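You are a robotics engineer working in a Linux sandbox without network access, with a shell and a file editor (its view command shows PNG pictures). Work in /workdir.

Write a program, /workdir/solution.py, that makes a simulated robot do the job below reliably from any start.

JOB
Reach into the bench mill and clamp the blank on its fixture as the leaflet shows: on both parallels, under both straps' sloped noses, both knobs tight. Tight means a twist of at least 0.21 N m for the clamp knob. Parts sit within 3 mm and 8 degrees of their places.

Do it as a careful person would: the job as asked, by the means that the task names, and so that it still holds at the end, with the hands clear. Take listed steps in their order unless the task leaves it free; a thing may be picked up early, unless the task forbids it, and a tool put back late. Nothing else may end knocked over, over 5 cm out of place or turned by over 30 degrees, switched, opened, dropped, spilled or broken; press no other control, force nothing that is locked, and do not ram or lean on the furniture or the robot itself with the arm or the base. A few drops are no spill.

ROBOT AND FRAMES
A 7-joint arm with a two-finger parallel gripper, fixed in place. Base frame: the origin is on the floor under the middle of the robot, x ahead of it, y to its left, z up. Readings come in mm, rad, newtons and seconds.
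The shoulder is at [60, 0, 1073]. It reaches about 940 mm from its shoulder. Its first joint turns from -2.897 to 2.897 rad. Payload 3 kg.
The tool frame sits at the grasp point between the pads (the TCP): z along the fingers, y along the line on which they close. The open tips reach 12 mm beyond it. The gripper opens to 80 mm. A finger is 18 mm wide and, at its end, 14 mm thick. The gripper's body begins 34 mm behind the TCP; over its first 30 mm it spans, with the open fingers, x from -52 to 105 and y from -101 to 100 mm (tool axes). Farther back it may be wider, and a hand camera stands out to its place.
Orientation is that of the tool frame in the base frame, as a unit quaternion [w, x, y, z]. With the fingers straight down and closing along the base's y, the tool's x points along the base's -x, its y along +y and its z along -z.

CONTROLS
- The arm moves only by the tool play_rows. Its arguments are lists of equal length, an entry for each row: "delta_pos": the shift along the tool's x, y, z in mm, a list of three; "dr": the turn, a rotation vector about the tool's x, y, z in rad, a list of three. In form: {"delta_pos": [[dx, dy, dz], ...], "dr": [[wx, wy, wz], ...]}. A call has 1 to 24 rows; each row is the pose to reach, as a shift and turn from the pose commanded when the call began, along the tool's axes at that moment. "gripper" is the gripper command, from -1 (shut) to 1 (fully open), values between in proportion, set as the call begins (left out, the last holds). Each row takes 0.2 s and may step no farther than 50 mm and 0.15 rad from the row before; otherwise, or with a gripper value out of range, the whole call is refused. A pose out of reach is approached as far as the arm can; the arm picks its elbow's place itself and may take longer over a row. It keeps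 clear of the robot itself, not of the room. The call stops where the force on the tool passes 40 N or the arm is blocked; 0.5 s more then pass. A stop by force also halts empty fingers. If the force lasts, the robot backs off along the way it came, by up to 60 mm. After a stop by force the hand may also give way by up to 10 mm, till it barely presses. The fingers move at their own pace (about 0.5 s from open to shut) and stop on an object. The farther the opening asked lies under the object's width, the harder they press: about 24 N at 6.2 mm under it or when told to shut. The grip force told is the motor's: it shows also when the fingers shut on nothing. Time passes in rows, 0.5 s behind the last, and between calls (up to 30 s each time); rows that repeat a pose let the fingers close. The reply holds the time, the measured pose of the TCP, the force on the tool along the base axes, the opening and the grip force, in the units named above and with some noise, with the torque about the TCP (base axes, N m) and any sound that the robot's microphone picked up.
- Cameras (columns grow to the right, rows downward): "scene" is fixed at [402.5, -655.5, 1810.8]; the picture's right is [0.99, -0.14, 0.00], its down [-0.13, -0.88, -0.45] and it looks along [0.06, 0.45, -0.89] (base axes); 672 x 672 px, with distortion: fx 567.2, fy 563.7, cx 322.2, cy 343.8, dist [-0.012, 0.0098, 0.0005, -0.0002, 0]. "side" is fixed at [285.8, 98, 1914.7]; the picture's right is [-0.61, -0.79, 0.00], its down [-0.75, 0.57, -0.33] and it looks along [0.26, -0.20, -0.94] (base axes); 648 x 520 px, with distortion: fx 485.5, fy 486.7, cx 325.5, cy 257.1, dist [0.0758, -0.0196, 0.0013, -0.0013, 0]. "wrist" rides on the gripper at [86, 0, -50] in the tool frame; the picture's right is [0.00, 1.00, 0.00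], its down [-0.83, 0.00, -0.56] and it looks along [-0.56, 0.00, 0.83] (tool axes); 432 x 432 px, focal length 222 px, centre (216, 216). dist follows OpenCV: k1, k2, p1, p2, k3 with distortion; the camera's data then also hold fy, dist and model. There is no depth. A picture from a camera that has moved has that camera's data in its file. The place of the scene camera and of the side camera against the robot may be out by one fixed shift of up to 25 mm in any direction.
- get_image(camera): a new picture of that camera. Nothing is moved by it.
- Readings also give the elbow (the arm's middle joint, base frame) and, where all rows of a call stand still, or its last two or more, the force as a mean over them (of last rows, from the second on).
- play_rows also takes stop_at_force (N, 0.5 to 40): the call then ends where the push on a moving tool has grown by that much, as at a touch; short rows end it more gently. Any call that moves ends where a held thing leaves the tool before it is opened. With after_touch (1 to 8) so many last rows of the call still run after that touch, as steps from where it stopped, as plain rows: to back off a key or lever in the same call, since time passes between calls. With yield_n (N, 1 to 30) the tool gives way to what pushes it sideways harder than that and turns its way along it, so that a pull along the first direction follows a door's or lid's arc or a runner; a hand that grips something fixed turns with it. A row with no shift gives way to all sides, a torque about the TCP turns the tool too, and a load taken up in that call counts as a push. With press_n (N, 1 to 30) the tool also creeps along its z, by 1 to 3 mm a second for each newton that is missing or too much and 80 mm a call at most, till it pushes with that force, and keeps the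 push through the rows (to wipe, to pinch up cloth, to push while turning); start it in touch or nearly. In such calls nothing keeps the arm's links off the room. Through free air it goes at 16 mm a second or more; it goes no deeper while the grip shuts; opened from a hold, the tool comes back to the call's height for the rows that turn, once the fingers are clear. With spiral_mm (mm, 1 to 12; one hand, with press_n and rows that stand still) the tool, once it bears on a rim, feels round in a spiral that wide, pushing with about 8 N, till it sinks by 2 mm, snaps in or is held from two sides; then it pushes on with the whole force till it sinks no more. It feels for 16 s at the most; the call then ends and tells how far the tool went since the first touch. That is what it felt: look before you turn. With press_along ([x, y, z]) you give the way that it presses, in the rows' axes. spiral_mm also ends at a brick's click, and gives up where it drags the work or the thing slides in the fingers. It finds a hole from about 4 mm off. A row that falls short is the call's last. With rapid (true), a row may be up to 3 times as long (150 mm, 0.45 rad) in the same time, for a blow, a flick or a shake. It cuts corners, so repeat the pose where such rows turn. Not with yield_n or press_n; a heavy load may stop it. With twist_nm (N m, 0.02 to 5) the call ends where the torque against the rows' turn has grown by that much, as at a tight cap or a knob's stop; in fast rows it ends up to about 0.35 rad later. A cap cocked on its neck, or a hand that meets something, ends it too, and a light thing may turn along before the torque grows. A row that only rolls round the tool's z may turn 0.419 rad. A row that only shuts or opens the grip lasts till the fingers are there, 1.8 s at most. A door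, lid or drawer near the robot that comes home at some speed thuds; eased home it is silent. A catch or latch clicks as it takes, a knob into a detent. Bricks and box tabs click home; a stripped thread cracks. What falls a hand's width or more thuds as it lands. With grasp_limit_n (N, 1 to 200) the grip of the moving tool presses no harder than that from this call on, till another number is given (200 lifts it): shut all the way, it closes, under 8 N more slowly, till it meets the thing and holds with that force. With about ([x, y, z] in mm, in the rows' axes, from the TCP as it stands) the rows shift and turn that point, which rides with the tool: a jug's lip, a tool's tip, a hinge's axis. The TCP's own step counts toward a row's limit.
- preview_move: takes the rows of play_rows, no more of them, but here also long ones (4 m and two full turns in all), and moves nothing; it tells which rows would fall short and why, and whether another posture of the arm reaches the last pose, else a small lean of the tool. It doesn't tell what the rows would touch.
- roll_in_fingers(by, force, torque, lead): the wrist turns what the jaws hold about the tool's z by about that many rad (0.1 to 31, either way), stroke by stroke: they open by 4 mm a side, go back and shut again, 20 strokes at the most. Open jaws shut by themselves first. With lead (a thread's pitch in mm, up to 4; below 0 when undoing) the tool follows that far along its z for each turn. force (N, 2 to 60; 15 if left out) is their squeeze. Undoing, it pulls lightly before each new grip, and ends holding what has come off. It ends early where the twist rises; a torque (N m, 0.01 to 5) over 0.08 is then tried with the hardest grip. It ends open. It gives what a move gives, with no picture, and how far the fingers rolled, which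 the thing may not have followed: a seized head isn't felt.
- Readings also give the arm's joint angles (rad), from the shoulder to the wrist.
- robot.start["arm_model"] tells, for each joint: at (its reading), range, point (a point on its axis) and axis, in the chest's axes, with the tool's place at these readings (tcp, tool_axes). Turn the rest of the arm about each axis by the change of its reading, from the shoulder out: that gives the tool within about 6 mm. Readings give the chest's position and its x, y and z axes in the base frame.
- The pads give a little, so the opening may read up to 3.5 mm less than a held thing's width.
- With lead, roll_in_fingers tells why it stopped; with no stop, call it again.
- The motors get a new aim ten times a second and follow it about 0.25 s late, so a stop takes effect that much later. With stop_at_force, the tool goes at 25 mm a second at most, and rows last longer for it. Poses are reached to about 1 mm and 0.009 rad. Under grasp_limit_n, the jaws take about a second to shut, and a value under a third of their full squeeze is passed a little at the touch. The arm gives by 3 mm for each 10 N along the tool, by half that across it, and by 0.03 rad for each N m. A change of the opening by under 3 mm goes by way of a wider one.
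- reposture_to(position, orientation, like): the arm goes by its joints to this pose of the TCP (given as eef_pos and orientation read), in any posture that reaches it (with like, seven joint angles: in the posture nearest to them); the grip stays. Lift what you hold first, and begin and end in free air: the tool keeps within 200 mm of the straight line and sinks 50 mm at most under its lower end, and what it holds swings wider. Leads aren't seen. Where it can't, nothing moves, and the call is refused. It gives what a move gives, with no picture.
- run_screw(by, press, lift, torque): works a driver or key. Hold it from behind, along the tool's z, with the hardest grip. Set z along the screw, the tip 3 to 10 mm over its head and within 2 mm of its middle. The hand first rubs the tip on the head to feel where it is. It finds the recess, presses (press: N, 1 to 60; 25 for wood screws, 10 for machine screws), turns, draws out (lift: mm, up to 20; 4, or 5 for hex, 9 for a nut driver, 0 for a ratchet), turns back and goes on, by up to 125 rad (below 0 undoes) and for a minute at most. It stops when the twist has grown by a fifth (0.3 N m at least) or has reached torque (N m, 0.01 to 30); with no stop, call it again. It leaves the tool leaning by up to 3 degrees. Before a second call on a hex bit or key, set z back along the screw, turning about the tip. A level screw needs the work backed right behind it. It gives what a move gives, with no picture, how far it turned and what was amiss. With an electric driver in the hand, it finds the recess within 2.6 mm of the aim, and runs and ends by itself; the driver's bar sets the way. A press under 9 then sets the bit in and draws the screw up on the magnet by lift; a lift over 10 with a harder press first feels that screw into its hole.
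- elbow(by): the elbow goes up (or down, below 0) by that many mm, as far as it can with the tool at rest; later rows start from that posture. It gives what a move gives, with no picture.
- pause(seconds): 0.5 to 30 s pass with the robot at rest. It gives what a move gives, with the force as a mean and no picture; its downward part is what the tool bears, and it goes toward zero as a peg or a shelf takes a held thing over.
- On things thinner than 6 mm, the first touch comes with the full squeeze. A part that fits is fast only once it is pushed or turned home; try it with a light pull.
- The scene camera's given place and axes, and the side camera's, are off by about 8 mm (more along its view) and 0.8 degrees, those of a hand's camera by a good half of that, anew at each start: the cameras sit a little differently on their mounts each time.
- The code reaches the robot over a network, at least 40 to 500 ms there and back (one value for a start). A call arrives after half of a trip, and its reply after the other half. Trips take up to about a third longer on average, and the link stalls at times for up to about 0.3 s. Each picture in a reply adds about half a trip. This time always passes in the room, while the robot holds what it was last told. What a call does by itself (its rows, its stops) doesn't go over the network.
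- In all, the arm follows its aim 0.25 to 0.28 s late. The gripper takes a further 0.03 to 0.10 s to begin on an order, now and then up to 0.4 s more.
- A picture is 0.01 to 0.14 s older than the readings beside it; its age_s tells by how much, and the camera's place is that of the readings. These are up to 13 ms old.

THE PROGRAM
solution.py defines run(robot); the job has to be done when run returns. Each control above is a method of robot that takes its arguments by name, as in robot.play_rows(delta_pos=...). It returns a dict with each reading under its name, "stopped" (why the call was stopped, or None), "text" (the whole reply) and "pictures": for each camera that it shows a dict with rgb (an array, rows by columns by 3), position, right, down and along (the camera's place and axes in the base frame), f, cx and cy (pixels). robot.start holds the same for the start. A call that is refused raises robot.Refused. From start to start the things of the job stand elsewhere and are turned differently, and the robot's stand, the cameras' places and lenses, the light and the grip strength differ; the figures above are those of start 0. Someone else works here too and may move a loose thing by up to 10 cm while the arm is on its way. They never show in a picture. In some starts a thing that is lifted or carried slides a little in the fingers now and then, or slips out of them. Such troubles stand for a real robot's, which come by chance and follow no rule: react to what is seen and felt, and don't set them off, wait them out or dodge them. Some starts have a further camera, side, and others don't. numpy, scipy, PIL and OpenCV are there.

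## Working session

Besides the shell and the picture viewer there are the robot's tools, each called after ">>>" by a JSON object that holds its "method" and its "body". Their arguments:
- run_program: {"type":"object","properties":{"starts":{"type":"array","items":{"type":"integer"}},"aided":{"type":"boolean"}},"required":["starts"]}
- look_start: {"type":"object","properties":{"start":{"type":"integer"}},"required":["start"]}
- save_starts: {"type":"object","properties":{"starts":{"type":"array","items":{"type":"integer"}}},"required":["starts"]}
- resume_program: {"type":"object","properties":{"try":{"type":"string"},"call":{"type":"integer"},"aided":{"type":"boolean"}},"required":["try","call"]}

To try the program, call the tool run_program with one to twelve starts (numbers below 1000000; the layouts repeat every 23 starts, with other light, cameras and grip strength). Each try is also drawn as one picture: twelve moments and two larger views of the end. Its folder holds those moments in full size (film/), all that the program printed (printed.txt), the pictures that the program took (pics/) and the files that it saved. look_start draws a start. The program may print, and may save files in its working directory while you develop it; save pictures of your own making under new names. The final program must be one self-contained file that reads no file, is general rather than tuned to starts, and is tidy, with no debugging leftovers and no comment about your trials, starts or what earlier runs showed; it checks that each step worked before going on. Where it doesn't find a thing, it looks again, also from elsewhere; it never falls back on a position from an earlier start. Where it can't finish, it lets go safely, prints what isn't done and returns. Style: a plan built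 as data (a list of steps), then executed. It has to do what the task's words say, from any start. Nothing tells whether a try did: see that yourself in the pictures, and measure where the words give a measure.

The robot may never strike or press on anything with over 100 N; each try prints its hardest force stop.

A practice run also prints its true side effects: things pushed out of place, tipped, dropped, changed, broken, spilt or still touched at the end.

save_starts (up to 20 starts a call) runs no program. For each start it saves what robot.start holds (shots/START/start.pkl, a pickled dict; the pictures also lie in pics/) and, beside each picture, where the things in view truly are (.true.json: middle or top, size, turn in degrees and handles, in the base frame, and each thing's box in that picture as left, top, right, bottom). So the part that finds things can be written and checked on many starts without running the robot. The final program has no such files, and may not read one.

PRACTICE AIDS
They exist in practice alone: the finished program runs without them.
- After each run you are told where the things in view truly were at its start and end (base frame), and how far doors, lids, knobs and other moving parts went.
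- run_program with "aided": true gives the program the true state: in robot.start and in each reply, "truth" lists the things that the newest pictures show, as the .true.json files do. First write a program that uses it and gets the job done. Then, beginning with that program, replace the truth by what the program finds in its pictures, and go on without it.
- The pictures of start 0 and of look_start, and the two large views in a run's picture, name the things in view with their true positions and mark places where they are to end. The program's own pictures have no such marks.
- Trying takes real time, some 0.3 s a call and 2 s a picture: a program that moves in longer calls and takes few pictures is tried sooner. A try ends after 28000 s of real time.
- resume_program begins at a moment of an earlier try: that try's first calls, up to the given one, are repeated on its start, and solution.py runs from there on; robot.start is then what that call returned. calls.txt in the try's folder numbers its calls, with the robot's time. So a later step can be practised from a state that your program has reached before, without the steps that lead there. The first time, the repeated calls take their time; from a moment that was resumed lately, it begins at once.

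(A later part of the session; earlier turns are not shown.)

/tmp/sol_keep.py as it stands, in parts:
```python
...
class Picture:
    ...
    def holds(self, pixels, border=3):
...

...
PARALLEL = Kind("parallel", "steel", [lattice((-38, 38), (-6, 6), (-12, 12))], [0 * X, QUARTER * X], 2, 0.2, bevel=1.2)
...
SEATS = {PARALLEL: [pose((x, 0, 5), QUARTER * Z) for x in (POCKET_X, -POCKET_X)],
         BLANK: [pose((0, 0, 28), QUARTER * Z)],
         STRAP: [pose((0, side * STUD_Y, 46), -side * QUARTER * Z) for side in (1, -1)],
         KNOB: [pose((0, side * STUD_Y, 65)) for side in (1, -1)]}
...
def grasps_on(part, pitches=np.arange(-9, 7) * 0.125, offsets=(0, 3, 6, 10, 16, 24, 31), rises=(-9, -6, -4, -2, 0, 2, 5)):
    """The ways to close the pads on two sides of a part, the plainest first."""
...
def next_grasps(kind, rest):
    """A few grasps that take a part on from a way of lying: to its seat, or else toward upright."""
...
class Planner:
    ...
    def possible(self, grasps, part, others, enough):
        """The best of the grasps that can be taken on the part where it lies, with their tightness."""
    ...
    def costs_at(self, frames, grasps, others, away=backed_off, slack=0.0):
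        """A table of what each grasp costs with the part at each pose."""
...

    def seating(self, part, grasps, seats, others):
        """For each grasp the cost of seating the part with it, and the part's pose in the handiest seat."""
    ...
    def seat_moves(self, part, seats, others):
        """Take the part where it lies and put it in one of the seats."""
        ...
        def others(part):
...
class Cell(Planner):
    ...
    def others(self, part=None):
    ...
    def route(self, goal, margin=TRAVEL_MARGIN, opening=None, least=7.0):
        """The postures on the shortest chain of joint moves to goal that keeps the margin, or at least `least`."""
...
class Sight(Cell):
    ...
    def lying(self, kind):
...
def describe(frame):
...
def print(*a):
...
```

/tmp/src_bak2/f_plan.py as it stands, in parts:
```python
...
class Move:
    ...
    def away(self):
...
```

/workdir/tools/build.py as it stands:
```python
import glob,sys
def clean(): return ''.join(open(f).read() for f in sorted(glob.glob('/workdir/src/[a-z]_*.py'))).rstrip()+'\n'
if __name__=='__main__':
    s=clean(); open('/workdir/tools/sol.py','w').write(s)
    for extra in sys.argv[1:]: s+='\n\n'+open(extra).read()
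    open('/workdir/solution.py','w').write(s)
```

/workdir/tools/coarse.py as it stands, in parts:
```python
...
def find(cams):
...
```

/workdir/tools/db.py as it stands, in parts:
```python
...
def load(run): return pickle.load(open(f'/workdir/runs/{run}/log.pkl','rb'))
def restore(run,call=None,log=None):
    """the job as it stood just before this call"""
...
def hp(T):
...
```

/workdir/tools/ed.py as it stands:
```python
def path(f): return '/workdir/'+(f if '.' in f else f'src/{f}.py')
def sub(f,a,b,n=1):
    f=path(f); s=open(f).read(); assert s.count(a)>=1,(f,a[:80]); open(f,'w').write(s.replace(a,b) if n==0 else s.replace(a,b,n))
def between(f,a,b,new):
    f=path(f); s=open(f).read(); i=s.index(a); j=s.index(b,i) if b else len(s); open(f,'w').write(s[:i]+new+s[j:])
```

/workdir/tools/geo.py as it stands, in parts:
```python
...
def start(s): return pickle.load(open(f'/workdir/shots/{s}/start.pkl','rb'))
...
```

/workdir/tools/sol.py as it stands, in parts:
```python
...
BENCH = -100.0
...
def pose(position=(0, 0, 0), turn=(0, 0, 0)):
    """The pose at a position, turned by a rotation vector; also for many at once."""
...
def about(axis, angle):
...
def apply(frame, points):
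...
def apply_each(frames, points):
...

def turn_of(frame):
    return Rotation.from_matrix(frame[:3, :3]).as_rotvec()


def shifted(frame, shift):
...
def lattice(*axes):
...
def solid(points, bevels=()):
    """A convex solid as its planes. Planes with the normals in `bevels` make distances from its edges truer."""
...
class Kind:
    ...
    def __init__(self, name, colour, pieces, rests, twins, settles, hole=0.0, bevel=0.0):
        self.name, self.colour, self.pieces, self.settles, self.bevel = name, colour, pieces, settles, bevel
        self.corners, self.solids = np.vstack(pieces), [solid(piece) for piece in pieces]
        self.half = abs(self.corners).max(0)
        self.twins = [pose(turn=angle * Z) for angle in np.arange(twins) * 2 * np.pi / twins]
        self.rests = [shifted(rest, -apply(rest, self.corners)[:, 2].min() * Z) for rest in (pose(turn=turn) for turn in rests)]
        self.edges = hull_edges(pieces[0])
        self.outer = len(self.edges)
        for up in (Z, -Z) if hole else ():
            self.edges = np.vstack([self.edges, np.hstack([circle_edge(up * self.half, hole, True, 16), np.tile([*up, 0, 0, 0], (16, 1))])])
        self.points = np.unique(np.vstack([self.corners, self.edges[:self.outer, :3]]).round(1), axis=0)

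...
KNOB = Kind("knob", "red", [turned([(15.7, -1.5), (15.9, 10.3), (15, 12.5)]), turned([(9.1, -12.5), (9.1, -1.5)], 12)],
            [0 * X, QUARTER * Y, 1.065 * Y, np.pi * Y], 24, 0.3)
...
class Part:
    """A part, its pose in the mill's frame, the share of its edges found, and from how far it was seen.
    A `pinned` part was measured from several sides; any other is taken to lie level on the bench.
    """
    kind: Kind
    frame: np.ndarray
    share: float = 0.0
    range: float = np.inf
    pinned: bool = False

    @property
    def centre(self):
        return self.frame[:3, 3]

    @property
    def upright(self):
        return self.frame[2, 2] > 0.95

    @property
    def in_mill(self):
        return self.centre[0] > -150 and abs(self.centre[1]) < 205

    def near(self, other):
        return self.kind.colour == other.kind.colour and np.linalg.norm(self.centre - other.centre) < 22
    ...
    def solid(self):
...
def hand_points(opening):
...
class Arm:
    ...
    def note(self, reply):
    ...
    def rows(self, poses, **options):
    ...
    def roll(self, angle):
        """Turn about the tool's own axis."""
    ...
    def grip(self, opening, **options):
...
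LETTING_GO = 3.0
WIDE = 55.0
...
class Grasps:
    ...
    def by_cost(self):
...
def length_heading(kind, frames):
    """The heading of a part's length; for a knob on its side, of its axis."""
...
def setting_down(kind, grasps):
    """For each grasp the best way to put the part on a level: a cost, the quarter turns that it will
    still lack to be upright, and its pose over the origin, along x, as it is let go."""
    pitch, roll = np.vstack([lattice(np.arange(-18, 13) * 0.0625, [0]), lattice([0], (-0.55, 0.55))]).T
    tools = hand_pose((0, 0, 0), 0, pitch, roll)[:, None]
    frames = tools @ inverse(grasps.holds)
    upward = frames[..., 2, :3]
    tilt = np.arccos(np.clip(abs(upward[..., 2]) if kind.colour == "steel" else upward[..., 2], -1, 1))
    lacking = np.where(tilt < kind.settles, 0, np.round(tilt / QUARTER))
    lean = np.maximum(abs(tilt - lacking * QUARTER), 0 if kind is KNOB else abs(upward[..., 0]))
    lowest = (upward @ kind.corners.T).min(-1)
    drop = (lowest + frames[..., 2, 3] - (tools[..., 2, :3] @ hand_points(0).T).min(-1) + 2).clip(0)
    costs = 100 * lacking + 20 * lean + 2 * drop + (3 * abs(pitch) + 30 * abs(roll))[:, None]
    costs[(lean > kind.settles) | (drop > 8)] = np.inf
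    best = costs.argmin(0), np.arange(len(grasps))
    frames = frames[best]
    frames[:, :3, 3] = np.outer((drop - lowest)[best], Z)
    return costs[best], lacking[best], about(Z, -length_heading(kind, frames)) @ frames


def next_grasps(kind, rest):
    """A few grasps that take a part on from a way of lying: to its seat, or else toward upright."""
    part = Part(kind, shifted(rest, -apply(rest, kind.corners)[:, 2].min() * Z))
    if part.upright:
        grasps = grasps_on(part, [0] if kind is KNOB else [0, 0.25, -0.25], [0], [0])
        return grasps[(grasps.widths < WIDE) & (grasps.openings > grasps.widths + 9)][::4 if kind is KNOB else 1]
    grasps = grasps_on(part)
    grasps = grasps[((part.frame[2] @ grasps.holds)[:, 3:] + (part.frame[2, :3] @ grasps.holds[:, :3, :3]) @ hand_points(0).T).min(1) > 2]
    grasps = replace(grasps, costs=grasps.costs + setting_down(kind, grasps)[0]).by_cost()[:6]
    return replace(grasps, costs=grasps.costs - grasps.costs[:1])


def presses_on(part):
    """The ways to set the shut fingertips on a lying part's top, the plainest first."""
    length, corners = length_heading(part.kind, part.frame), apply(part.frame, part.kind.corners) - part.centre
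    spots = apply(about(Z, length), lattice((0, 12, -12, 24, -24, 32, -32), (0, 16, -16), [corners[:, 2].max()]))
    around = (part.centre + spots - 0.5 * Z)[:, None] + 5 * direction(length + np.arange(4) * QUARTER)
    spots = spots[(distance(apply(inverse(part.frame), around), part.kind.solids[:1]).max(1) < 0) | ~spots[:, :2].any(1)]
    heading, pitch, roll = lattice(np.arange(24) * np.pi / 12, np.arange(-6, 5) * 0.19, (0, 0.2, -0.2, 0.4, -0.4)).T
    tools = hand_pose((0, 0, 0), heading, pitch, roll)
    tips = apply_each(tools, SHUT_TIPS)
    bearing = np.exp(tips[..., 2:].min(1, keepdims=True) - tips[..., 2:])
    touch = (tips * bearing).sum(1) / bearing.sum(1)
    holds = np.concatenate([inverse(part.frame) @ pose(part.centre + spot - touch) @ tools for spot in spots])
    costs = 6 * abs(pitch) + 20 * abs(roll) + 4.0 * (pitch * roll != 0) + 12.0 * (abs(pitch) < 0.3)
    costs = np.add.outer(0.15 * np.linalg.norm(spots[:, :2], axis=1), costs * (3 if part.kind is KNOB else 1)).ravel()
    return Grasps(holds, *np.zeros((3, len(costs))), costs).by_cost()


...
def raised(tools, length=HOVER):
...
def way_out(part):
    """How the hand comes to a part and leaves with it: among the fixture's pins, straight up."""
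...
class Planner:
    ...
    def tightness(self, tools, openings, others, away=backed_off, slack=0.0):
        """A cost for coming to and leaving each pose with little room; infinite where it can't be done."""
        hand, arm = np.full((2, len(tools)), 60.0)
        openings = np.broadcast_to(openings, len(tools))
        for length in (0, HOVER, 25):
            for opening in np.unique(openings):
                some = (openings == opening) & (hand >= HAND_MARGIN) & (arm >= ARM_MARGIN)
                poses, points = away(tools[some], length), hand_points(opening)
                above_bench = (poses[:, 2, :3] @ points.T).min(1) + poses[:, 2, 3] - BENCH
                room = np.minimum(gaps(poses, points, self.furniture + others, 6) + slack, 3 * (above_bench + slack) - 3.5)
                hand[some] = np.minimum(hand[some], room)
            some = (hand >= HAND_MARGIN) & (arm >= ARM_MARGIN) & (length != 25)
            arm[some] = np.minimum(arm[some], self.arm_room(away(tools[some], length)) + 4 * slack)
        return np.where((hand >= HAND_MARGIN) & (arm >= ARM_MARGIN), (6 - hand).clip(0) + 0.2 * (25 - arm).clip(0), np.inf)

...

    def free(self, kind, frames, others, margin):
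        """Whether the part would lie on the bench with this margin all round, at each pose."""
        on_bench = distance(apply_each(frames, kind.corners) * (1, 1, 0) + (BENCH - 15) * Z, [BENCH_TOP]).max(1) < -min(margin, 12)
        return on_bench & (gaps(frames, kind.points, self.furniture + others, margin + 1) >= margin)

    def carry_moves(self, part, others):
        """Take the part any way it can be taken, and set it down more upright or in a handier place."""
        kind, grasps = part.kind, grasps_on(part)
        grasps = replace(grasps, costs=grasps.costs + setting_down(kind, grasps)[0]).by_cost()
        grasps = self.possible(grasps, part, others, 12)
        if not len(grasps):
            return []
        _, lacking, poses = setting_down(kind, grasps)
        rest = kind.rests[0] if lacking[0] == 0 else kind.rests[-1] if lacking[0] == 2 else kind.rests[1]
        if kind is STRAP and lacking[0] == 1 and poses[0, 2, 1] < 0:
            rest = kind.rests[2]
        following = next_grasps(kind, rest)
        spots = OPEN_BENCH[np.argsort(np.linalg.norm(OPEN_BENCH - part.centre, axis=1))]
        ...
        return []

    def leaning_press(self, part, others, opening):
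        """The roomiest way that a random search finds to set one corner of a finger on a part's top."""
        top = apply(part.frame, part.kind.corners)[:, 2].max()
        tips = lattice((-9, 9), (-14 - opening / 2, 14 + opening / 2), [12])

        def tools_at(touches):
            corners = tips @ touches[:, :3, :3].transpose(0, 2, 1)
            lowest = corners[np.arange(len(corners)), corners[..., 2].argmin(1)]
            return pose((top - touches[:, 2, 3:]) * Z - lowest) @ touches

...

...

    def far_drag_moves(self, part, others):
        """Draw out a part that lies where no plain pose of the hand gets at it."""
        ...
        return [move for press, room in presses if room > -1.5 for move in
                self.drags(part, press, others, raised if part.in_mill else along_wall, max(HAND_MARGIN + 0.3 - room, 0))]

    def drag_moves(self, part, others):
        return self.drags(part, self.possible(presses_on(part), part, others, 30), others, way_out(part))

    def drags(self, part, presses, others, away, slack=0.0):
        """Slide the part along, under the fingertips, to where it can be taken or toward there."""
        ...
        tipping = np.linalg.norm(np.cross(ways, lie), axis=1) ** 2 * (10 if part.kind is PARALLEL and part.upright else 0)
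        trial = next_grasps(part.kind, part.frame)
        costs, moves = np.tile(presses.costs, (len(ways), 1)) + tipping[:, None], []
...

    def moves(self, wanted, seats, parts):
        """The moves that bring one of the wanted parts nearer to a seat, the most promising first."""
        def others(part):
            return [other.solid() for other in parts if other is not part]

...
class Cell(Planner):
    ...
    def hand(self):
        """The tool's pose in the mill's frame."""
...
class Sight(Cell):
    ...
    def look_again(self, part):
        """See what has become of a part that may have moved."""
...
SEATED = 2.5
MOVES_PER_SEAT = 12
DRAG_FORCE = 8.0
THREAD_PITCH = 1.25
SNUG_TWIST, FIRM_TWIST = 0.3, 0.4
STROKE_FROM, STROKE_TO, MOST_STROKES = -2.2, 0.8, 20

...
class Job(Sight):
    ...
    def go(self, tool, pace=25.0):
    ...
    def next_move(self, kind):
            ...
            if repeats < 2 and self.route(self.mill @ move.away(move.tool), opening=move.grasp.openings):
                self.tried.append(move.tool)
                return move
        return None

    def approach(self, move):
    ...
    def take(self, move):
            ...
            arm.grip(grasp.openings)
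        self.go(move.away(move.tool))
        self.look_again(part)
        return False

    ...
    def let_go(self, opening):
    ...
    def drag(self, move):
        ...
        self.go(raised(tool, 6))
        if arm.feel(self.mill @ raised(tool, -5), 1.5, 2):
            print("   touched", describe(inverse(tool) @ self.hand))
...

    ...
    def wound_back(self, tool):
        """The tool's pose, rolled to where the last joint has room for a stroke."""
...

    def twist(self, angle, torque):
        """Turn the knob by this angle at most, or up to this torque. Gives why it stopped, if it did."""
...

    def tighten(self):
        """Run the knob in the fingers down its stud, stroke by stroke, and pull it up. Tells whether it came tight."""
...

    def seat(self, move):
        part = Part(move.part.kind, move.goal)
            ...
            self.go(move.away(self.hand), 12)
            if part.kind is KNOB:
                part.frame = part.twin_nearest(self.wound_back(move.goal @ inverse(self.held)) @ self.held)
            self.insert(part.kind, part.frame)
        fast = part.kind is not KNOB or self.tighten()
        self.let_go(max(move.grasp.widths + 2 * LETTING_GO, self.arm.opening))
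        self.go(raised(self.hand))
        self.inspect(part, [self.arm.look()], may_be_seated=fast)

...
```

```bash
cd /workdir; cp solution.py /tmp/sol_keep.py; cat > solution.py <<'E'
import numpy as np
def run(robot):
    z=[[0,0,0]]; p=np.array(robot.start['eef_pos'])
    def yaw():
        T=robot.get_image(camera='wrist')['truth']; T=T['things'] if isinstance(T,dict) else T
        return min([t for t in T if 'knob' in t['name']],key=lambda t:np.linalg.norm(p-t['centre']))['yaw']
    print(yaw(), robot.start['joint angles'])
    r=robot.play_rows(delta_pos=z*4,dr=z*4,gripper=-1); r=robot.pause(seconds=1); print(r['grasp_force'])
    for k in range(9):
        ts=[robot.play_rows(delta_pos=z*2,dr=[[0,0,-0.008],[0,0,-0.016]])['ft_torque'][2] for i in range(5)]
        print(ts,round(np.mean(ts),2),yaw())
E
cd tools; export OMP_NUM_THREADS=1 OPENBLAS_NUM_THREADS=1; python3 calls.py 027_start92 62 175 | grep -B3 -A1 stop_at_force | cut -c1-170 | head -40; cat > /tmp/k1.py <<'E'
from db import *
run='027_start91'; log=load(run)
call=[i for i,l in enumerate(log) if isinstance(l[2],dict) and l[2].get('t',0)>=122.6][0]
j=restore(run,call+1,log)
for part in j.lying(PARALLEL):
    print(describe(part.frame)); o=j.others(part)
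    g=grasps_on(part, np.arange(-6, 7) * 0.125, (0, 5, 10, 16)); g=j.possible(g[(g.pads>0.3)&(g.widths<55)],part,o,40)
    costs,goals=j.seating(part,g,SEATS[PARALLEL],o)
    for i in range(0,len(g),4): print('  ',hp(part.frame@g.holds[i]),g.costs[i].round(1),costs[i].round(1))
    f=next_grasps(PARALLEL,PARALLEL.rests[0]); print(j.costs_at(part.frame[None],f,o),[hp(part.frame@h) for h in f.holds])
    for m in j.seat_moves(part,SEATS[PARALLEL],o): print(m.cost,hp(m.tool),j.route(j.mill@m.away(m.tool),opening=m.grasp.openings) is not None)
E
PYTHONPATH=$PYTHONPATH:. timeout 300 python3 /tmp/k1.py
```

```text
98 play_rows 15  t191.5 [-21.8  73.4 106.3] h35 p0.01 F[-0.1 -0.4 -0.4] T[ 0.01 -0.01  0.  ] w80.0 
99 reposture   t193.4 [-21.6  73.3 106.5] h36 p-0.00 F[-0.8 -0.3  0.1] T[-0.01 -0.    0.03] w80.0 
100 play_rows 3  t194.9 [-22.7  73.4  69.8] h36 p-0.00 F[-0.4  0.3 -0.3] T[ 0.01 -0.01  0.01] w80.0 
101 play_rows 10 {'stop_at_force': 4.0} t197.2 [-22.2  73.8  51.7] h36 p-0.00 F[-0.1  0.7 -0.1] T[ 0.01 -0.01 -0.02] w80.0 stopped in row 7: the force on the tool chang
102 play_rows 2  t198.5 [-21.7  74.   52.9] h36 p-0.00 F[ 0.9 -0.2  0.3] T[ 0.01 -0.04 -0.01] w80.0 
--
137 play_rows 13  t263.5 [-20.8  72.8 107.1] h35 p0.00 F[-0.6 -0.   0.1] T[ 0.01  0.03 -0.02] w80.0 
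138 reposture   t265.4 [-21.3  72.8 107.1] h36 p-0.00 F[ 1.1 -0.7  0.6] T[ 0.02 -0.01  0.01] w80.0 
139 play_rows 3  t266.9 [-22.   71.3  70.3] h35 p-0.00 F[-0.1  1.   0.6] T[-0.04  0.01 -0.04] w80.0 
140 play_rows 10 {'stop_at_force': 4.0} t269.1 [-20.9  72.7  52.1] h36 p-0.00 F[-0.2  0.5 -0.2] T[ 0.03 -0.01 -0.02] w80.0 stopped in row 7: the force on the tool chang
141 play_rows 2  t270.3 [-20.8  72.6  52.9] h35 p-0.00 F[ 0.1  0.1 -0.3] T[ 0.    0.   -0.03] w80.0 
[-81.3 290.4 -88. ] [  -0.    -0.  -154.3]
[[inf inf inf inf inf inf]] ['[-81. 290. -76.] h-154 p0.00 r0.00', '[-81. 290. -76.] h26 p-0.00 r-0.00', '[-81. 290. -76.] h-154 p0.25 r0.00', '[-81. 290. -76.] h-154 p-0.25 r0.00', '[-81. 290. -76.] h26 p0.25 r-0.00', '[-81. 290. -76.] h26 p-0.25 r-0.00']
[-80. 360. -88.] [   0.    0. -150.]
   [-80. 360. -82.] h-150 p-0.25 r0.00 2.5 inf
   [-80. 360. -82.] h30 p0.25 r-0.00 2.5 inf
   [-80. 360. -82.] h-150 p-0.37 r0.00 3.8 inf
   [-84. 358. -82.] h-150 p-0.25 r0.00 3.8 inf
   [-89. 355. -82.] h30 p0.13 r-0.00 3.8 inf
   [-76. 362. -82.] h30 p0.25 r-0.00 3.8 inf
   [-80. 360. -78.] h-150 p-0.25 r0.00 4.4 inf
   [-80. 360. -82.] h-150 p-0.25 r0.00 4.5 inf
   [-80. 360. -82.] h30 p0.25 r-0.00 4.5 inf
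   [-80. 360. -80.] h-150 p-0.50 r0.00 5.0 inf
[[ inf  inf  inf 6.48 6.48  inf]] ['[-80. 360. -76.] h-150 p-0.00 r0.00', '[-80. 360. -76.] h30 p0.00 r-0.00', '[-80. 360. -76.] h-150 p0.25 r0.00', '[-80. 360. -76.] h-150 p-0.25 r0.00', '[-80. 360. -76.] h30 p0.25 r-0.00', '[-80. 360. -76.] h30 p-0.25 r-0.00']
```

>>> {"method": "resume_program", "body": {"try": "027_start86", "call": 349, "aided": true}}

```text
start 86: the program ran to its end; ended at 889 s after 57 calls; force stops 0; side effects: fx knob0 is still touched; picture: runs/028_start86/film.png
truly, at the start (base frame, mm): short blank middle [163.0, 720.0, 751.0], turned 163.0 degrees; short parallel middle [306.0, 719.0, 752.0], turned -94.0 degrees; clamp strap middle [843.0, 142.0, 747.0], turned 13.0 degrees; short parallel middle [241.0, 560.0, 752.0], turned -123.0 degrees; clamp strap middle [659.0, 245.0, 747.0], turned 83.0 degrees; clamp knob middle [896.0, 302.0, 752.0], turned -122.0 degrees; clamp knob middle [713.0, 120.0, 752.0], turned 75.0 degrees
truly, at the end (base frame, mm): short blank middle [509.0, 509.0, 868.0], turned 135.0 degrees; short parallel middle [521.0, 521.0, 845.0], turned -45.0 degrees; clamp strap middle [466.0, 553.0, 886.0], turned 135.0 degrees; short parallel middle [497.0, 498.0, 845.0], turned -45.0 degrees; clamp strap middle [553.0, 465.0, 886.0], turned -45.0 degrees; clamp knob middle [553.0, 465.0, 905.0], turned -81.0 degrees; clamp knob middle [465.0, 553.0, 905.0], turned -13.0 degrees
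-118.0 [0.26, 0.654, 0.588, 1.676, -0.429, 0.937, -1.794]
29.2
[-0.26, -0.17, -0.27, 0.0, -0.19] -0.18 -116.0
[-0.15, -0.21, -0.15, -0.17, -0.22] -0.18 -113.0
[-0.14, -0.16, -0.24, -0.25, -0.1] -0.18 -109.0
[-0.19, -0.08, -0.06, -0.11, -0.22] -0.13 -105.0
[-0.16, -0.08, -0.07, -0.16, -0.09] -0.11 -100.0
[-0.08, -0.16, -0.16, -0.16, -0.12] -0.14 -95.0
[-0.14, -0.06, -0.11, -0.11, -0.13] -0.11 -91.0
[-0.04, -0.01, 0.03, -0.01, -0.06] -0.02 -86.0
[-0.07, -0.06, -0.05, -0.09, -0.05] -0.06 -81.0
```

```bash
cd /workdir; cat > /tmp/e.py <<'E'
from ed import *
sub('i_job',"SNUG_TWIST, FIRM_TWIST = 0.3, 0.4\n","TIGHT_TWIST, SNUG_TWIST, FIRM_TWIST = 0.24, 0.3, 0.38\n")
sub('i_job',"MOVES_PER_SEAT = 12","MOVES_PER_SEAT = 15")
between('i_job',"    def twist(self, angle, torque):","    def seat(self, move):",'''    def run_down(self):
        """Run the knob in the fingers down its stud, stroke by stroke, until its twist rises."""
        arm, start, rolled = self.arm, self.wound_back(self.hand), 0.0
        arm.held_width, self.load = 0.0, np.empty((0, 3))
        for _ in range(MOST_STROKES):
            stroke = max(STROKE_TO - arm.joints[6], 0.1)
            reply = arm.note(arm.robot.roll_in_fingers(by=stroke, force=20, torque=SNUG_TWIST, lead=THREAD_PITCH))
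            arm.aim, rolled = arm.tool, rolled + stroke
            print("   rolled", self.hand[:3, 3].round(1), arm.opening, arm.joints.round(1), reply["wrist_force"], reply["t"])
            if reply["stopped"]:
                return
            arm.roll(STROKE_FROM - arm.joints[6])
            self.go(raised(start, -THREAD_PITCH * rolled / (2 * np.pi)))

    def pull_up(self):
        """Turn the knob on in small steps with the hardest grip. Gives the greatest twist that it bore."""
        arm, twists, borne = self.arm, [], 0.0
        arm.grip(0)
        while borne < FIRM_TWIST and len(twists) < 28 and arm.opening > 25 and not arm.reply["stopped"]:
            twists.append(arm.rows(arm.aim @ about(Z, [0.03, 0.06]))["ft_torque"][2])
            borne = max(borne, sum(twists[-4:]) / 4)
        print("   pulled", twists, arm.opening, arm.reply["grasp_force"])
        print(f"a knob bears a twist of {borne:.2f} N m")
        return borne

''')
sub('i_job',"        fast = part.kind is not KNOB or self.tighten()\n        self.let_go(max(move.grasp.widths + 2 * LETTING_GO, self.arm.opening))\n",
"        if part.kind is KNOB:\n            self.run_down()\n        fast = part.kind is not KNOB or self.pull_up() > TIGHT_TWIST\n        self.let_go(move.grasp.openings if part.kind is KNOB else move.grasp.widths + 2 * LETTING_GO)\n")
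sub('i_job',"""        self.go(move.away(move.tool))
        self.look_again(part)
        return False""","""        self.tried.append(move.tool)
        self.go(move.away(move.tool))
        self.look_again(part)
        return False""")
sub('i_job',"raised(tool, -5), 1.5, 2)","raised(tool, part.centre[2] - part.top), 1.5, 2)")
sub('d_parts',"    @property\n    def upright(self):","    @property\n    def top(self):\n        return apply(self.frame, self.kind.corners)[:, 2].max()\n\n    @property\n    def upright(self):")
sub('f_plan',"        top = apply(part.frame, part.kind.corners)[:, 2].max()\n        tips = lattice((-9, 9), (-14 - opening / 2, 14 + opening / 2), [12])","        top, tips = part.top, lattice((-9, 9), (-14 - opening / 2, 14 + opening / 2), [12])")
sub('f_plan',"""    length, corners = length_heading(part.kind, part.frame), apply(part.frame, part.kind.corners) - part.centre
    spots = apply(about(Z, length), lattice((0, 12, -12, 24, -24, 32, -32), (0, 16, -16), [corners[:, 2].max()]))""",
"""    length = length_heading(part.kind, part.frame)
    spots = apply(about(Z, length), lattice((0, 12, -12, 24, -24, 32, -32), (0, 16, -16), [part.top - part.centre[2]]))""")
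between('f_plan',"def next_grasps(kind, rest):","def presses_on(part):","")
sub('f_plan',"    def free(self, kind, frames, others, margin):",'''    def next_grasps(self, kind, rest, seats):
        """A few grasps that take a part on from a way of lying: to one of the seats, or else toward upright."""
        part = Part(kind, shifted(rest, -apply(rest, kind.corners)[:, 2].min() * Z))
        if part.upright:
            grasps = grasps_on(part, [0] if kind is KNOB else np.arange(-2, 3) * 0.25, [0], [0])
            grasps = grasps[(grasps.widths < WIDE) & (grasps.openings > grasps.widths + 9)][::4 if kind is KNOB else 1]
            further = np.where(np.isfinite(self.seating(part, grasps, seats, [])[0]), 0, 50)
        else:
            grasps = grasps_on(part)
            grasps = grasps[apply_each(part.frame @ grasps.holds, hand_points(0))[..., 2].min(1) > 2]
            further = setting_down(kind, grasps)[0]
        grasps = replace(grasps, costs=grasps.costs + further).by_cost()[:6]
        return replace(grasps, costs=grasps.costs - grasps.costs[:1])

    def free(self, kind, frames, others, margin):''')
sub('f_plan',"def carry_moves(self, part, others):","def carry_moves(self, part, seats, others):")
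sub('f_plan',"following = next_grasps(kind, rest)","following = self.next_grasps(kind, rest, seats)")
sub('f_plan',"def far_drag_moves(self, part, others):","def far_drag_moves(self, part, seats, others):")
sub('f_plan',"self.drags(part, press, others,","self.drags(part, press, seats, others,")
sub('f_plan',"def drag_moves(self, part, others):","def drag_moves(self, part, seats, others):")
sub('f_plan',"others, 30), others, way_out(part))","others, 30), seats, others, way_out(part))")
sub('f_plan',"def drags(self, part, presses, others, away, slack=0.0):","def drags(self, part, presses, seats, others, away, slack=0.0):")
sub('f_plan',"trial = next_grasps(part.kind, part.frame)","trial = self.next_grasps(part.kind, part.frame, seats)")
between('f_plan',"        def others(part):\n            return [other.solid() for other in parts",None,'''        for find in (self.seat_moves, self.carry_moves, self.drag_moves, self.far_drag_moves):
            found = [find(part, seats, [other.solid() for other in parts if other is not part]) for part in wanted]
            yield from sorted(itertools.chain(*found), key=lambda move: move.cost)
''')
E
PYTHONPATH=$PYTHONPATH:tools python3 /tmp/e.py; python3 tools/build.py tools/logwrap.py; cd tools; export OMP_NUM_THREADS=1 OPENBLAS_NUM_THREADS=1; timeout 570 python3 t_sim.py "range(23)" | sed -E 's/ h-?[0-9]+ p-?[0-9.]+ r-?[0-9.]+//g' | cut -c1-300
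```

```text
0: [c14 -99,262>-120,280 w26]p7 [d55 0,284>-65,329 w0]p6 [d45 -99,421>-124,389 w0]b1 s9 [d54 16,-266>-62,-328 w0]s9 [c13 178,-356>80,-400 w46]k7 [c18 115,-280>80,-400 w46]k7 15s
1: [c44 -161,118>-160,-280 w80]p9 [d74 -34,267>-87,296 w0]p9 b6 s15 [d55 35,-253>-4,-323 w0]s10 k7 [c14 119,-309>80,-360 w46]k7 12s
2: p6 [d53 -50,248>-137,297 w0]p6 b1 s14 [d53 13,-259>-30,-327 w0]s9 k7 [c18 -147,-262>-40,-360 w46]k7 8s
3: p5 [d62 5,247>-85,291 w0]p8 b7 s21 [d49 -52,-295>-81,-322 w0]s9 k7 [c12 -159,-235>-80,-320 w46]k7 9s
4: [c20 125,289>80,360 w80]p6 [c30 -163,170>0,320 w80]p5 [c23 -113,285>-80,320 w62]b1 s8 s21 k7 k7 5s
5: [c3 -168,280>-120,320 w26]p5 [c22 -57,258>-80,320 w80]p5 [d65 -176,111>-176,251 w0]b0 s10 s12 k7 [c16 128,-326>40,-400 w46]k7 7s
6: [c6 -175,285>-120,320 w26]p5 [c13 2,314>-80,320 w26]p6 [c22 -98,435>-120,360 w62]b4 s11 [c46 127,-239>80,-400 w38]s11 k7 k9 5s
7: [c10 -89,270>-80,320 w26]p5 [d76 59,251>-125,328 w0]p6 [d48 -15,470>-60,403 w0]b1 s11 [d137 -175,-103>-196,-261 w0]s14 k7 [c20 59,-260>-40,-320 w46]k7 10s
8: [d68 -164,95>-164,275 w0]p5 [d144 143,225>88,250 w80 SLACK3.1][d140 88,250>72,262 w80][d129 72,262>-28,262 w0][d107 -28,262>-68,258 w0][d102 -68,258>-88,258 w0][d101 -88,258>-107,261 w0][c28 -107,261>-160,320 w80]!!parallel [[-160.0, 320.0]] b2 s8 [c37 -51,-242>0,-360 w38]s6 k7 [c28 -188,-194>-80
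9: p6 [d59 87,255>-8,329 w0]p6 b8 [c29 -4,-330>0,-400 w38]s8 [d87 -165,38>-173,258 w0]s12 k7 k7 7s
10: p6 [c13 -28,266>-80,320 w26]p5 b1 s9 s19 k7 k7 3s
11: p6 [d51 73,247>-23,320 w0][c4 -23,320>-40,320 w26]p6 [d54 23,383>-68,342 w0]b1 s11 [d51 -159,-255>-120,-325 w0]s9 k7 [c19 103,-266>40,-400 w46]k7 17s
12: [d54 -60,271>-121,323 w0]p6 [d74 2,264>-99,329 w0]p5 [d47 -122,432>-134,373 w0]b2 [c39 -181,-170>-80,-360 w38]s9 [d49 -124,-261>-125,-321 w0]s10 [c11 -47,-265>-80,-320 w46]k7 [c14 96,-327>80,-400 w46]k7 18s
13: p13 [c5 -31,401>-40,360 w26]p5 b0 s10 s14 k7 [d92 87,-226>-61,-288 w0]k7 5s
14: [c8 -204,251>-160,320 w26]p5 [d56 83,249>37,338 w0]p6 [d45 -68,296>-41,326 w0]b1 s8 [c27 -77,-255>-80,-320 w38]s7 [c12 49,-350>40,-400 w46]k7 [c21 119,-254>40,-400 w46]k7 13s
15: [c25 -132,252>-120,320 w80]p5 [d67 87,249>-8,322 w0]p6 b1 [d50 -163,-274>-131,-325 w0]s9 [d52 14,-302>-63,-323 w0]s9 k7 [c13 -93,-248>-120,-280 w46]k7 18s
16: [c21 -168,133>-160,320 w80]p5 [d108 -32,221>-88,241 w0][c30 -88,241>-120,280 w80][c6 -120,280>-120,320 w26]p6 [c31 -104,409>-160,360 w62]b1 [d50 -153,-272>-125,-326 w0]s8 [d52 4,-267>-19,-323 w0]s9 k7 [c24 199,-243>80,-400 w46]k7 22s
17: [c14 5,292>0,320 w80]p5 [c17 -153,226>-120,280 w26]p5 b0 s9 s20 k7 [c30 126,-420>0,-440 w46]k7 7s
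18: [c4 -188,278>-120,320 w26]p5 [c23 4,284>-120,320 w80]p6 b1 s8 s25 k7 [c21 23,-251>-40,-320 w46]k8 5s
19: p6 [c17 -47,287>-80,320 w80]p6 b0 s11 [d48 -142,-293>-129,-331 w0]s10 [c16 -178,-212>-120,-320 w46]k7 [c17 179,-310>80,-400 w46]k7 9s
20: [c18 -117,284>-120,320 w80]p6 [d70 -170,68>-170,288 w0]p5 b1 s12 s20 k7 [c19 -96,-232>-120,-280 w46]k7 7s
21: p8 [c4 -79,325>-80,360 w17]p6 [d47 -104,256>-77,332 w0]b1 s9 [d48 -149,-290>-123,-320 w0]s10 [c15 -125,-228>-80,-320 w46]k7 [c19 158,-304>80,-400 w46]k7 10s
22: p22 [d58 -81,290>-130,324 w0]p6 b10 s9 [d54 93,-267>93,-367 w0]s10 k11 [c26 226,-272>80,-400 w46]k7 7s
```

```bash
cd /workdir; cat > /tmp/e.py <<'E'
from ed import *
sub('a_head',"def turn_of(frame):",'''def lowest(frames, points):
    """The height of the lowest of the points that ride with a frame, for each of its poses."""
    return (frames[..., 2, :3] @ points.T).min(-1) + frames[..., 2, 3]


def turn_of(frame):''')
sub('f_plan',"apply_each(part.frame @ grasps.holds, hand_points(0))[..., 2].min(1) > 2","lowest(part.frame @ grasps.holds, hand_points(0)) > 2")
sub('f_plan',"(poses[:, 2, :3] @ points.T).min(1) + poses[:, 2, 3] - BENCH","lowest(poses, points) - BENCH")
sub('f_plan',"""    lowest = (upward @ kind.corners.T).min(-1)
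    drop = (lowest + frames[..., 2, 3] - (tools[..., 2, :3] @ hand_points(0).T).min(-1) + 2).clip(0)""","""    foot = lowest(frames, kind.corners)
    drop = (foot - lowest(tools, hand_points(0)) + 2).clip(0)""")
sub('f_plan',"""    frames = frames[best]
    frames[:, :3, 3] = np.outer((drop - lowest)[best], Z)""","""    frames = frames[best]
    frames[:, :3, 3] = np.outer((drop - foot)[best] + frames[:, 2, 3], Z)""")
sub('f_plan',"""            lowest = corners[np.arange(len(corners)), corners[..., 2].argmin(1)]
            return pose((top - touches[:, 2, 3:]) * Z - lowest) @ touches""","""            bearing = corners[np.arange(len(corners)), corners[..., 2].argmin(1)]
            return pose((top - touches[:, 2, 3:]) * Z - bearing) @ touches""")
sub('f_plan',"shifted(rest, -apply(rest, kind.corners)[:, 2].min() * Z)","shifted(rest, -lowest(rest, kind.corners) * Z)")
sub('d_parts',"[shifted(rest, -apply(rest, self.corners)[:, 2].min() * Z) for rest in (pose(turn=turn) for turn in rests)]","[shifted(rest, -lowest(rest, self.corners) * Z) for rest in (pose(turn=turn) for turn in rests)]")
E
PYTHONPATH=$PYTHONPATH:tools python3 /tmp/e.py; python3 tools/build.py tools/logwrap.py; cd tools; export OMP_NUM_THREADS=1 OPENBLAS_NUM_THREADS=1; timeout 570 python3 t_sim.py "[0,4,6,16]" | sed -E 's/ h-?[0-9]+ p-?[0-9.]+ r-?[0-9.]+//g' | cut -c1-300
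```

```text
0: [c14 -99,262>-120,280 w26]p7 [d55 0,284>-65,329 w0]p6 [d45 -99,421>-124,389 w0]b1 s9 [d54 16,-266>-62,-328 w0]s9 [c13 178,-356>80,-400 w46]k7 [c18 115,-280>80,-400 w46]k7 14s
4: [c20 125,289>80,360 w80]p6 [c30 -163,170>0,320 w80]p5 [c23 -113,285>-80,320 w62]b1 s8 s21 k7 k7 5s
6: [c6 -175,285>-120,320 w26]p5 [c13 2,314>-80,320 w26]p6 [c22 -98,435>-120,360 w62]b4 s11 [c46 127,-239>80,-400 w38]s11 k7 k9 5s
16: [c21 -168,133>-160,320 w80]p5 [d108 -32,221>-88,241 w0][c30 -88,241>-120,280 w80][c6 -120,280>-120,320 w26]p6 [c31 -104,409>-160,360 w62]b1 [d50 -153,-272>-125,-326 w0]s8 [d52 4,-267>-19,-323 w0]s9 k7 [c24 199,-243>80,-400 w46]k7 22s
```

>>> {"method": "run_program", "body": {"starts": [53,64,98,99,100,101,102,103,104,105,106,107], "aided": true}}

```text
start 53: the program ran to its end; ended at 1030 s after 399 calls; force stops 0; side effects: none; picture: runs/029_start53/film.png
truly, at the start (base frame, mm): short blank middle [556.0, 720.0, 751.0], turned -19.0 degrees; short parallel middle [482.0, 521.0, 752.0], turned 52.0 degrees; clamp strap middle [395.0, 148.0, 747.0], turned 82.0 degrees; short parallel middle [630.0, 501.0, 752.0], turned 7.0 degrees; clamp strap middle [547.0, -126.0, 747.0], turned -76.0 degrees; clamp knob middle [462.0, -72.0, 752.0], turned -12.0 degrees; clamp knob middle [628.0, -10.0, 752.0], turned -66.0 degrees
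truly, at the end (base frame, mm): short blank middle [570.0, 250.0, 868.0], turned -90.0 degrees; short parallel middle [587.0, 250.0, 845.0], turned 90.0 degrees; clamp strap middle [569.0, 188.0, 886.0], turned -90.0 degrees; short parallel middle [553.0, 250.0, 845.0], turned 90.0 degrees; clamp strap middle [571.0, 313.0, 886.0], turned 90.0 degrees; clamp knob middle [570.0, 312.0, 905.0], turned 138.0 degrees; clamp knob middle [570.0, 188.0, 905.0], turned 157.0 degrees
done: the hand clear

start 64: the program ran to its end; ended at 830 s after 345 calls; force stops 0; side effects: none; picture: runs/029_start64/film.png
truly, at the start (base frame, mm): short blank middle [593.0, 572.0, 751.0], turned -9.0 degrees; short parallel middle [625.0, 484.0, 752.0], turned -23.0 degrees; clamp strap middle [625.0, -310.0, 747.0], turned 50.0 degrees; short parallel middle [433.0, 479.0, 752.0], turned 112.0 degrees; clamp strap middle [778.0, -101.0, 747.0], turned 54.0 degrees; clamp knob middle [642.0, -51.0, 752.0], turned -87.0 degrees; clamp knob middle [469.0, -111.0, 752.0], turned -2.0 degrees
truly, at the end (base frame, mm): short blank middle [620.0, 200.0, 868.0], turned -90.0 degrees; short parallel middle [603.0, 200.0, 845.0], turned -89.0 degrees; clamp strap middle [620.0, 262.0, 886.0], turned 90.0 degrees; short parallel middle [637.0, 200.0, 845.0], turned 90.0 degrees; clamp strap middle [620.0, 139.0, 886.0], turned -90.0 degrees; clamp knob middle [620.0, 138.0, 905.0], turned 68.0 degrees; clamp knob middle [620.0, 262.0, 905.0], turned -180.0 degrees
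done: the hand clear

start 98: the program ran to its end; ended at 820 s after 349 calls; force stops 0; side effects: none; picture: runs/029_start98/film.png
truly, at the start (base frame, mm): short blank middle [835.0, -420.0, 751.0], turned 110.0 degrees; short parallel middle [714.0, -521.0, 752.0], turned 81.0 degrees; clamp strap middle [71.0, -385.0, 747.0], turned 168.0 degrees; short parallel middle [684.0, -344.0, 752.0], turned -171.0 degrees; clamp strap middle [162.0, -649.0, 747.0], turned 145.0 degrees; clamp knob middle [-22.0, -663.0, 752.0], turned 22.0 degrees; clamp knob middle [128.0, -523.0, 752.0], turned -28.0 degrees
truly, at the end (base frame, mm): short blank middle [400.0, -520.0, 868.0], turned -180.0 degrees; short parallel middle [400.0, -503.0, 845.0], turned 0.0 degrees; clamp strap middle [338.0, -521.0, 886.0], turned 180.0 degrees; short parallel middle [401.0, -537.0, 845.0], turned -180.0 degrees; clamp strap middle [461.0, -520.0, 886.0], turned 0.0 degrees; clamp knob middle [462.0, -520.0, 905.0], turned -130.0 degrees; clamp knob middle [338.0, -520.0, 905.0], turned -171.0 degrees
done: the hand clear

start 99: the program ran to its end; ended at 993 s after 425 calls; force stops 0; side effects: none; picture: runs/029_start99/film.png
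truly, at the start (base frame, mm): short blank middle [556.0, 720.0, 751.0], turned -19.0 degrees; short parallel middle [482.0, 521.0, 752.0], turned 52.0 degrees; clamp strap middle [395.0, 148.0, 747.0], turned 82.0 degrees; short parallel middle [630.0, 501.0, 752.0], turned 7.0 degrees; clamp strap middle [547.0, -126.0, 747.0], turned -76.0 degrees; clamp knob middle [462.0, -72.0, 752.0], turned -12.0 degrees; clamp knob middle [628.0, -10.0, 752.0], turned -66.0 degrees
truly, at the end (base frame, mm): short blank middle [570.0, 250.0, 868.0], turned -90.0 degrees; short parallel middle [587.0, 251.0, 845.0], turned -89.0 degrees; clamp strap middle [570.0, 188.0, 886.0], turned -90.0 degrees; short parallel middle [553.0, 250.0, 845.0], turned 90.0 degrees; clamp strap middle [571.0, 313.0, 886.0], turned 90.0 degrees; clamp knob middle [570.0, 312.0, 905.0], turned -170.0 degrees; clamp knob middle [570.0, 188.0, 905.0], turned 162.0 degrees
done: the hand clear

start 100: the program ran to its end; ended at 1282 s after 515 calls; force stops 0; side effects: none; picture: runs/029_start100/film.png
truly, at the start (base frame, mm): short blank middle [769.0, 176.0, 751.0], turned 41.0 degrees; short parallel middle [531.0, 98.0, 752.0], turned -146.0 degrees; clamp strap middle [373.0, -220.0, 747.0], turned -161.0 degrees; short parallel middle [840.0, -26.0, 752.0], turned 141.0 degrees; clamp strap middle [319.0, -429.0, 747.0], turned 40.0 degrees; clamp knob middle [316.0, -272.0, 752.0], turned -139.0 degrees; clamp knob middle [310.0, -90.0, 752.0], turned 17.0 degrees
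truly, at the end (base frame, mm): short blank middle [580.0, -85.0, 868.0], turned 45.0 degrees; short parallel middle [592.0, -97.0, 845.0], turned -135.0 degrees; clamp strap middle [536.0, -129.0, 886.0], turned -135.0 degrees; short parallel middle [568.0, -72.0, 845.0], turned 45.0 degrees; clamp strap middle [624.0, -42.0, 886.0], turned 45.0 degrees; clamp knob middle [624.0, -41.0, 905.0], turned 153.0 degrees; clamp knob middle [536.0, -129.0, 905.0], turned -159.0 degrees
done: the hand clear

start 101: the program ran to its end; ended at 847 s after 322 calls; force stops 0; side effects: none; picture: runs/029_start101/film.png
truly, at the start (base frame, mm): short blank middle [193.0, 843.0, 751.0], turned 58.0 degrees; short parallel middle [390.0, 751.0, 752.0], turned 37.0 degrees; clamp strap middle [740.0, 273.0, 747.0], turned 64.0 degrees; short parallel middle [259.0, 751.0, 752.0], turned -145.0 degrees; clamp strap middle [366.0, 419.0, 747.0], turned 137.0 degrees; clamp knob middle [644.0, 189.0, 752.0], turned 11.0 degrees; clamp knob middle [719.0, 201.0, 752.0], turned -40.0 degrees
truly, at the end (base frame, mm): short blank middle [509.0, 509.0, 868.0], turned 135.0 degrees; short parallel middle [497.0, 497.0, 845.0], turned -45.0 degrees; clamp strap middle [466.0, 553.0, 886.0], turned 135.0 degrees; short parallel middle [521.0, 522.0, 845.0], turned 135.0 degrees; clamp strap middle [553.0, 466.0, 886.0], turned -45.0 degrees; clamp knob middle [465.0, 553.0, 905.0], turned -141.0 degrees; clamp knob middle [553.0, 465.0, 905.0], turned -154.0 degrees
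done: the hand clear

start 102: the program ran to its end; ended at 856 s after 368 calls; force stops 0; side effects: none; picture: runs/029_start102/film.png
truly, at the start (base frame, mm): short blank middle [-10.0, 787.0, 751.0], turned -12.0 degrees; short parallel middle [-90.0, 675.0, 752.0], turned 14.0 degrees; clamp strap middle [530.0, 274.0, 747.0], turned 120.0 degrees; short parallel middle [89.0, 677.0, 752.0], turned 99.0 degrees; clamp strap middle [682.0, 285.0, 747.0], turned 56.0 degrees; clamp knob middle [471.0, 101.0, 752.0], turned 146.0 degrees; clamp knob middle [451.0, 247.0, 752.0], turned 116.0 degrees
truly, at the end (base frame, mm): short blank middle [298.0, 509.0, 868.0], turned -45.0 degrees; short parallel middle [309.0, 522.0, 845.0], turned -46.0 degrees; clamp strap middle [341.0, 464.0, 886.0], turned -45.0 degrees; short parallel middle [285.0, 497.0, 845.0], turned 135.0 degrees; clamp strap middle [253.0, 553.0, 886.0], turned 134.0 degrees; clamp knob middle [253.0, 553.0, 905.0], turned 1.0 degrees; clamp knob middle [341.0, 465.0, 905.0], turned -10.0 degrees
done: the hand clear

start 103: the program ran to its end; ended at 969 s after 351 calls; force stops 0; side effects: none; picture: runs/029_start103/film.png
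truly, at the start (base frame, mm): short blank middle [938.0, -43.0, 751.0], turned -81.0 degrees; short parallel middle [850.0, 4.0, 752.0], turned 6.0 degrees; clamp strap middle [358.0, -365.0, 747.0], turned -61.0 degrees; short parallel middle [877.0, -174.0, 752.0], turned -52.0 degrees; clamp strap middle [305.0, -557.0, 747.0], turned -171.0 degrees; clamp knob middle [423.0, -474.0, 752.0], turned -18.0 degrees; clamp knob middle [535.0, -558.0, 752.0], turned -142.0 degrees
truly, at the end (base frame, mm): short blank middle [650.0, -297.0, 868.0], turned -134.0 degrees; short parallel middle [663.0, -309.0, 845.0], turned 45.0 degrees; clamp strap middle [607.0, -339.0, 886.0], turned -134.0 degrees; short parallel middle [639.0, -285.0, 845.0], turned -135.0 degrees; clamp strap middle [694.0, -253.0, 886.0], turned 45.0 degrees; clamp knob middle [694.0, -253.0, 905.0], turned -147.0 degrees; clamp knob middle [607.0, -341.0, 905.0], turned 58.0 degrees
done: the hand clear

start 104: the program ran to its end; ended at 1099 s after 459 calls; force stops 0; side effects: none; picture: runs/029_start104/film.png
truly, at the start (base frame, mm): short blank middle [500.0, 731.0, 751.0], turned -12.0 degrees; short parallel middle [560.0, 570.0, 752.0], turned -26.0 degrees; clamp strap middle [496.0, 38.0, 747.0], turned -17.0 degrees; short parallel middle [622.0, 564.0, 752.0], turned -93.0 degrees; clamp strap middle [439.0, 130.0, 747.0], turned 40.0 degrees; clamp knob middle [573.0, 34.0, 752.0], turned 29.0 degrees; clamp knob middle [716.0, -28.0, 752.0], turned -70.0 degrees
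truly, at the end (base frame, mm): short blank middle [620.0, 300.0, 868.0], turned -91.0 degrees; short parallel middle [637.0, 300.0, 845.0], turned -89.0 degrees; clamp strap middle [620.0, 239.0, 886.0], turned -90.0 degrees; short parallel middle [603.0, 299.0, 845.0], turned 89.0 degrees; clamp strap middle [621.0, 362.0, 886.0], turned 90.0 degrees; clamp knob middle [620.0, 362.0, 905.0], turned -102.0 degrees; clamp knob middle [620.0, 238.0, 905.0], turned 143.0 degrees
done: the hand clear

start 105: the program ran to its end; ended at 959 s after 355 calls; force stops 0; side effects: none; picture: runs/029_start105/film.png
truly, at the start (base frame, mm): short blank middle [135.0, 709.0, 751.0], turned 133.0 degrees; short parallel middle [169.0, 806.0, 752.0], turned -153.0 degrees; clamp strap middle [852.0, 215.0, 747.0], turned -125.0 degrees; short parallel middle [268.0, 702.0, 752.0], turned -24.0 degrees; clamp strap middle [681.0, 177.0, 747.0], turned -75.0 degrees; clamp knob middle [695.0, 446.0, 753.0], turned -37.0 degrees; clamp knob middle [652.0, 266.0, 752.0], turned 32.0 degrees
truly, at the end (base frame, mm): short blank middle [473.0, 545.0, 868.0], turned 135.0 degrees; short parallel middle [462.0, 532.0, 845.0], turned 135.0 degrees; clamp strap middle [518.0, 501.0, 886.0], turned -45.0 degrees; clamp strap middle [430.0, 589.0, 886.0], turned 135.0 degrees; clamp knob middle [518.0, 501.0, 905.0], turned -138.0 degrees; clamp knob middle [430.0, 588.0, 905.0], turned -62.0 degrees
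done: the hand clear

start 106: the program ran to its end; ended at 1213 s after 562 calls; force stops 0; side effects: none; picture: runs/029_start106/film.png
truly, at the start (base frame, mm): short blank middle [553.0, 396.0, 751.0], turned 4.0 degrees; short parallel middle [416.0, 351.0, 752.0], turned -103.0 degrees; clamp strap middle [470.0, -211.0, 747.0], turned 46.0 degrees; short parallel middle [703.0, 349.0, 752.0], turned -93.0 degrees; clamp strap middle [542.0, -155.0, 747.0], turned -68.0 degrees; clamp knob middle [738.0, -154.0, 752.0], turned 29.0 degrees; clamp knob middle [668.0, -250.0, 752.0], turned -7.0 degrees
truly, at the end (base frame, mm): short blank middle [620.0, 100.0, 868.0], turned 90.0 degrees; short parallel middle [637.0, 100.0, 845.0], turned -90.0 degrees; clamp strap middle [619.0, 160.0, 886.0], turned 90.0 degrees; short parallel middle [603.0, 100.0, 845.0], turned -90.0 degrees; clamp strap middle [621.0, 39.0, 886.0], turned -90.0 degrees; clamp knob middle [620.0, 38.0, 905.0], turned -33.0 degrees; clamp knob middle [620.0, 162.0, 905.0], turned 129.0 degrees
done: the hand clear

start 107: the program ran to its end; ended at 910 s after 389 calls; force stops 0; side effects: none; picture: runs/029_start107/film.png
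truly, at the start (base frame, mm): short blank middle [112.0, 748.0, 751.0], turned -171.0 degrees; short parallel middle [325.0, 747.0, 752.0], turned -68.0 degrees; clamp strap middle [516.0, 200.0, 747.0], turned 17.0 degrees; short parallel middle [167.0, 595.0, 752.0], turned 93.0 degrees; clamp strap middle [661.0, 305.0, 747.0], turned 0.0 degrees; clamp knob middle [547.0, 268.0, 752.0], turned 161.0 degrees; clamp knob middle [741.0, 232.0, 752.0], turned 66.0 degrees
truly, at the end (base frame, mm): short blank middle [439.0, 509.0, 868.0], turned 135.0 degrees; short parallel middle [427.0, 497.0, 845.0], turned -45.0 degrees; clamp strap middle [394.0, 553.0, 886.0], turned 135.0 degrees; clamp strap middle [482.0, 465.0, 886.0], turned -45.0 degrees; clamp knob middle [482.0, 465.0, 905.0], turned -55.0 degrees; clamp knob middle [395.0, 553.0, 905.0], turned -146.0 degrees
done: the hand clear
```

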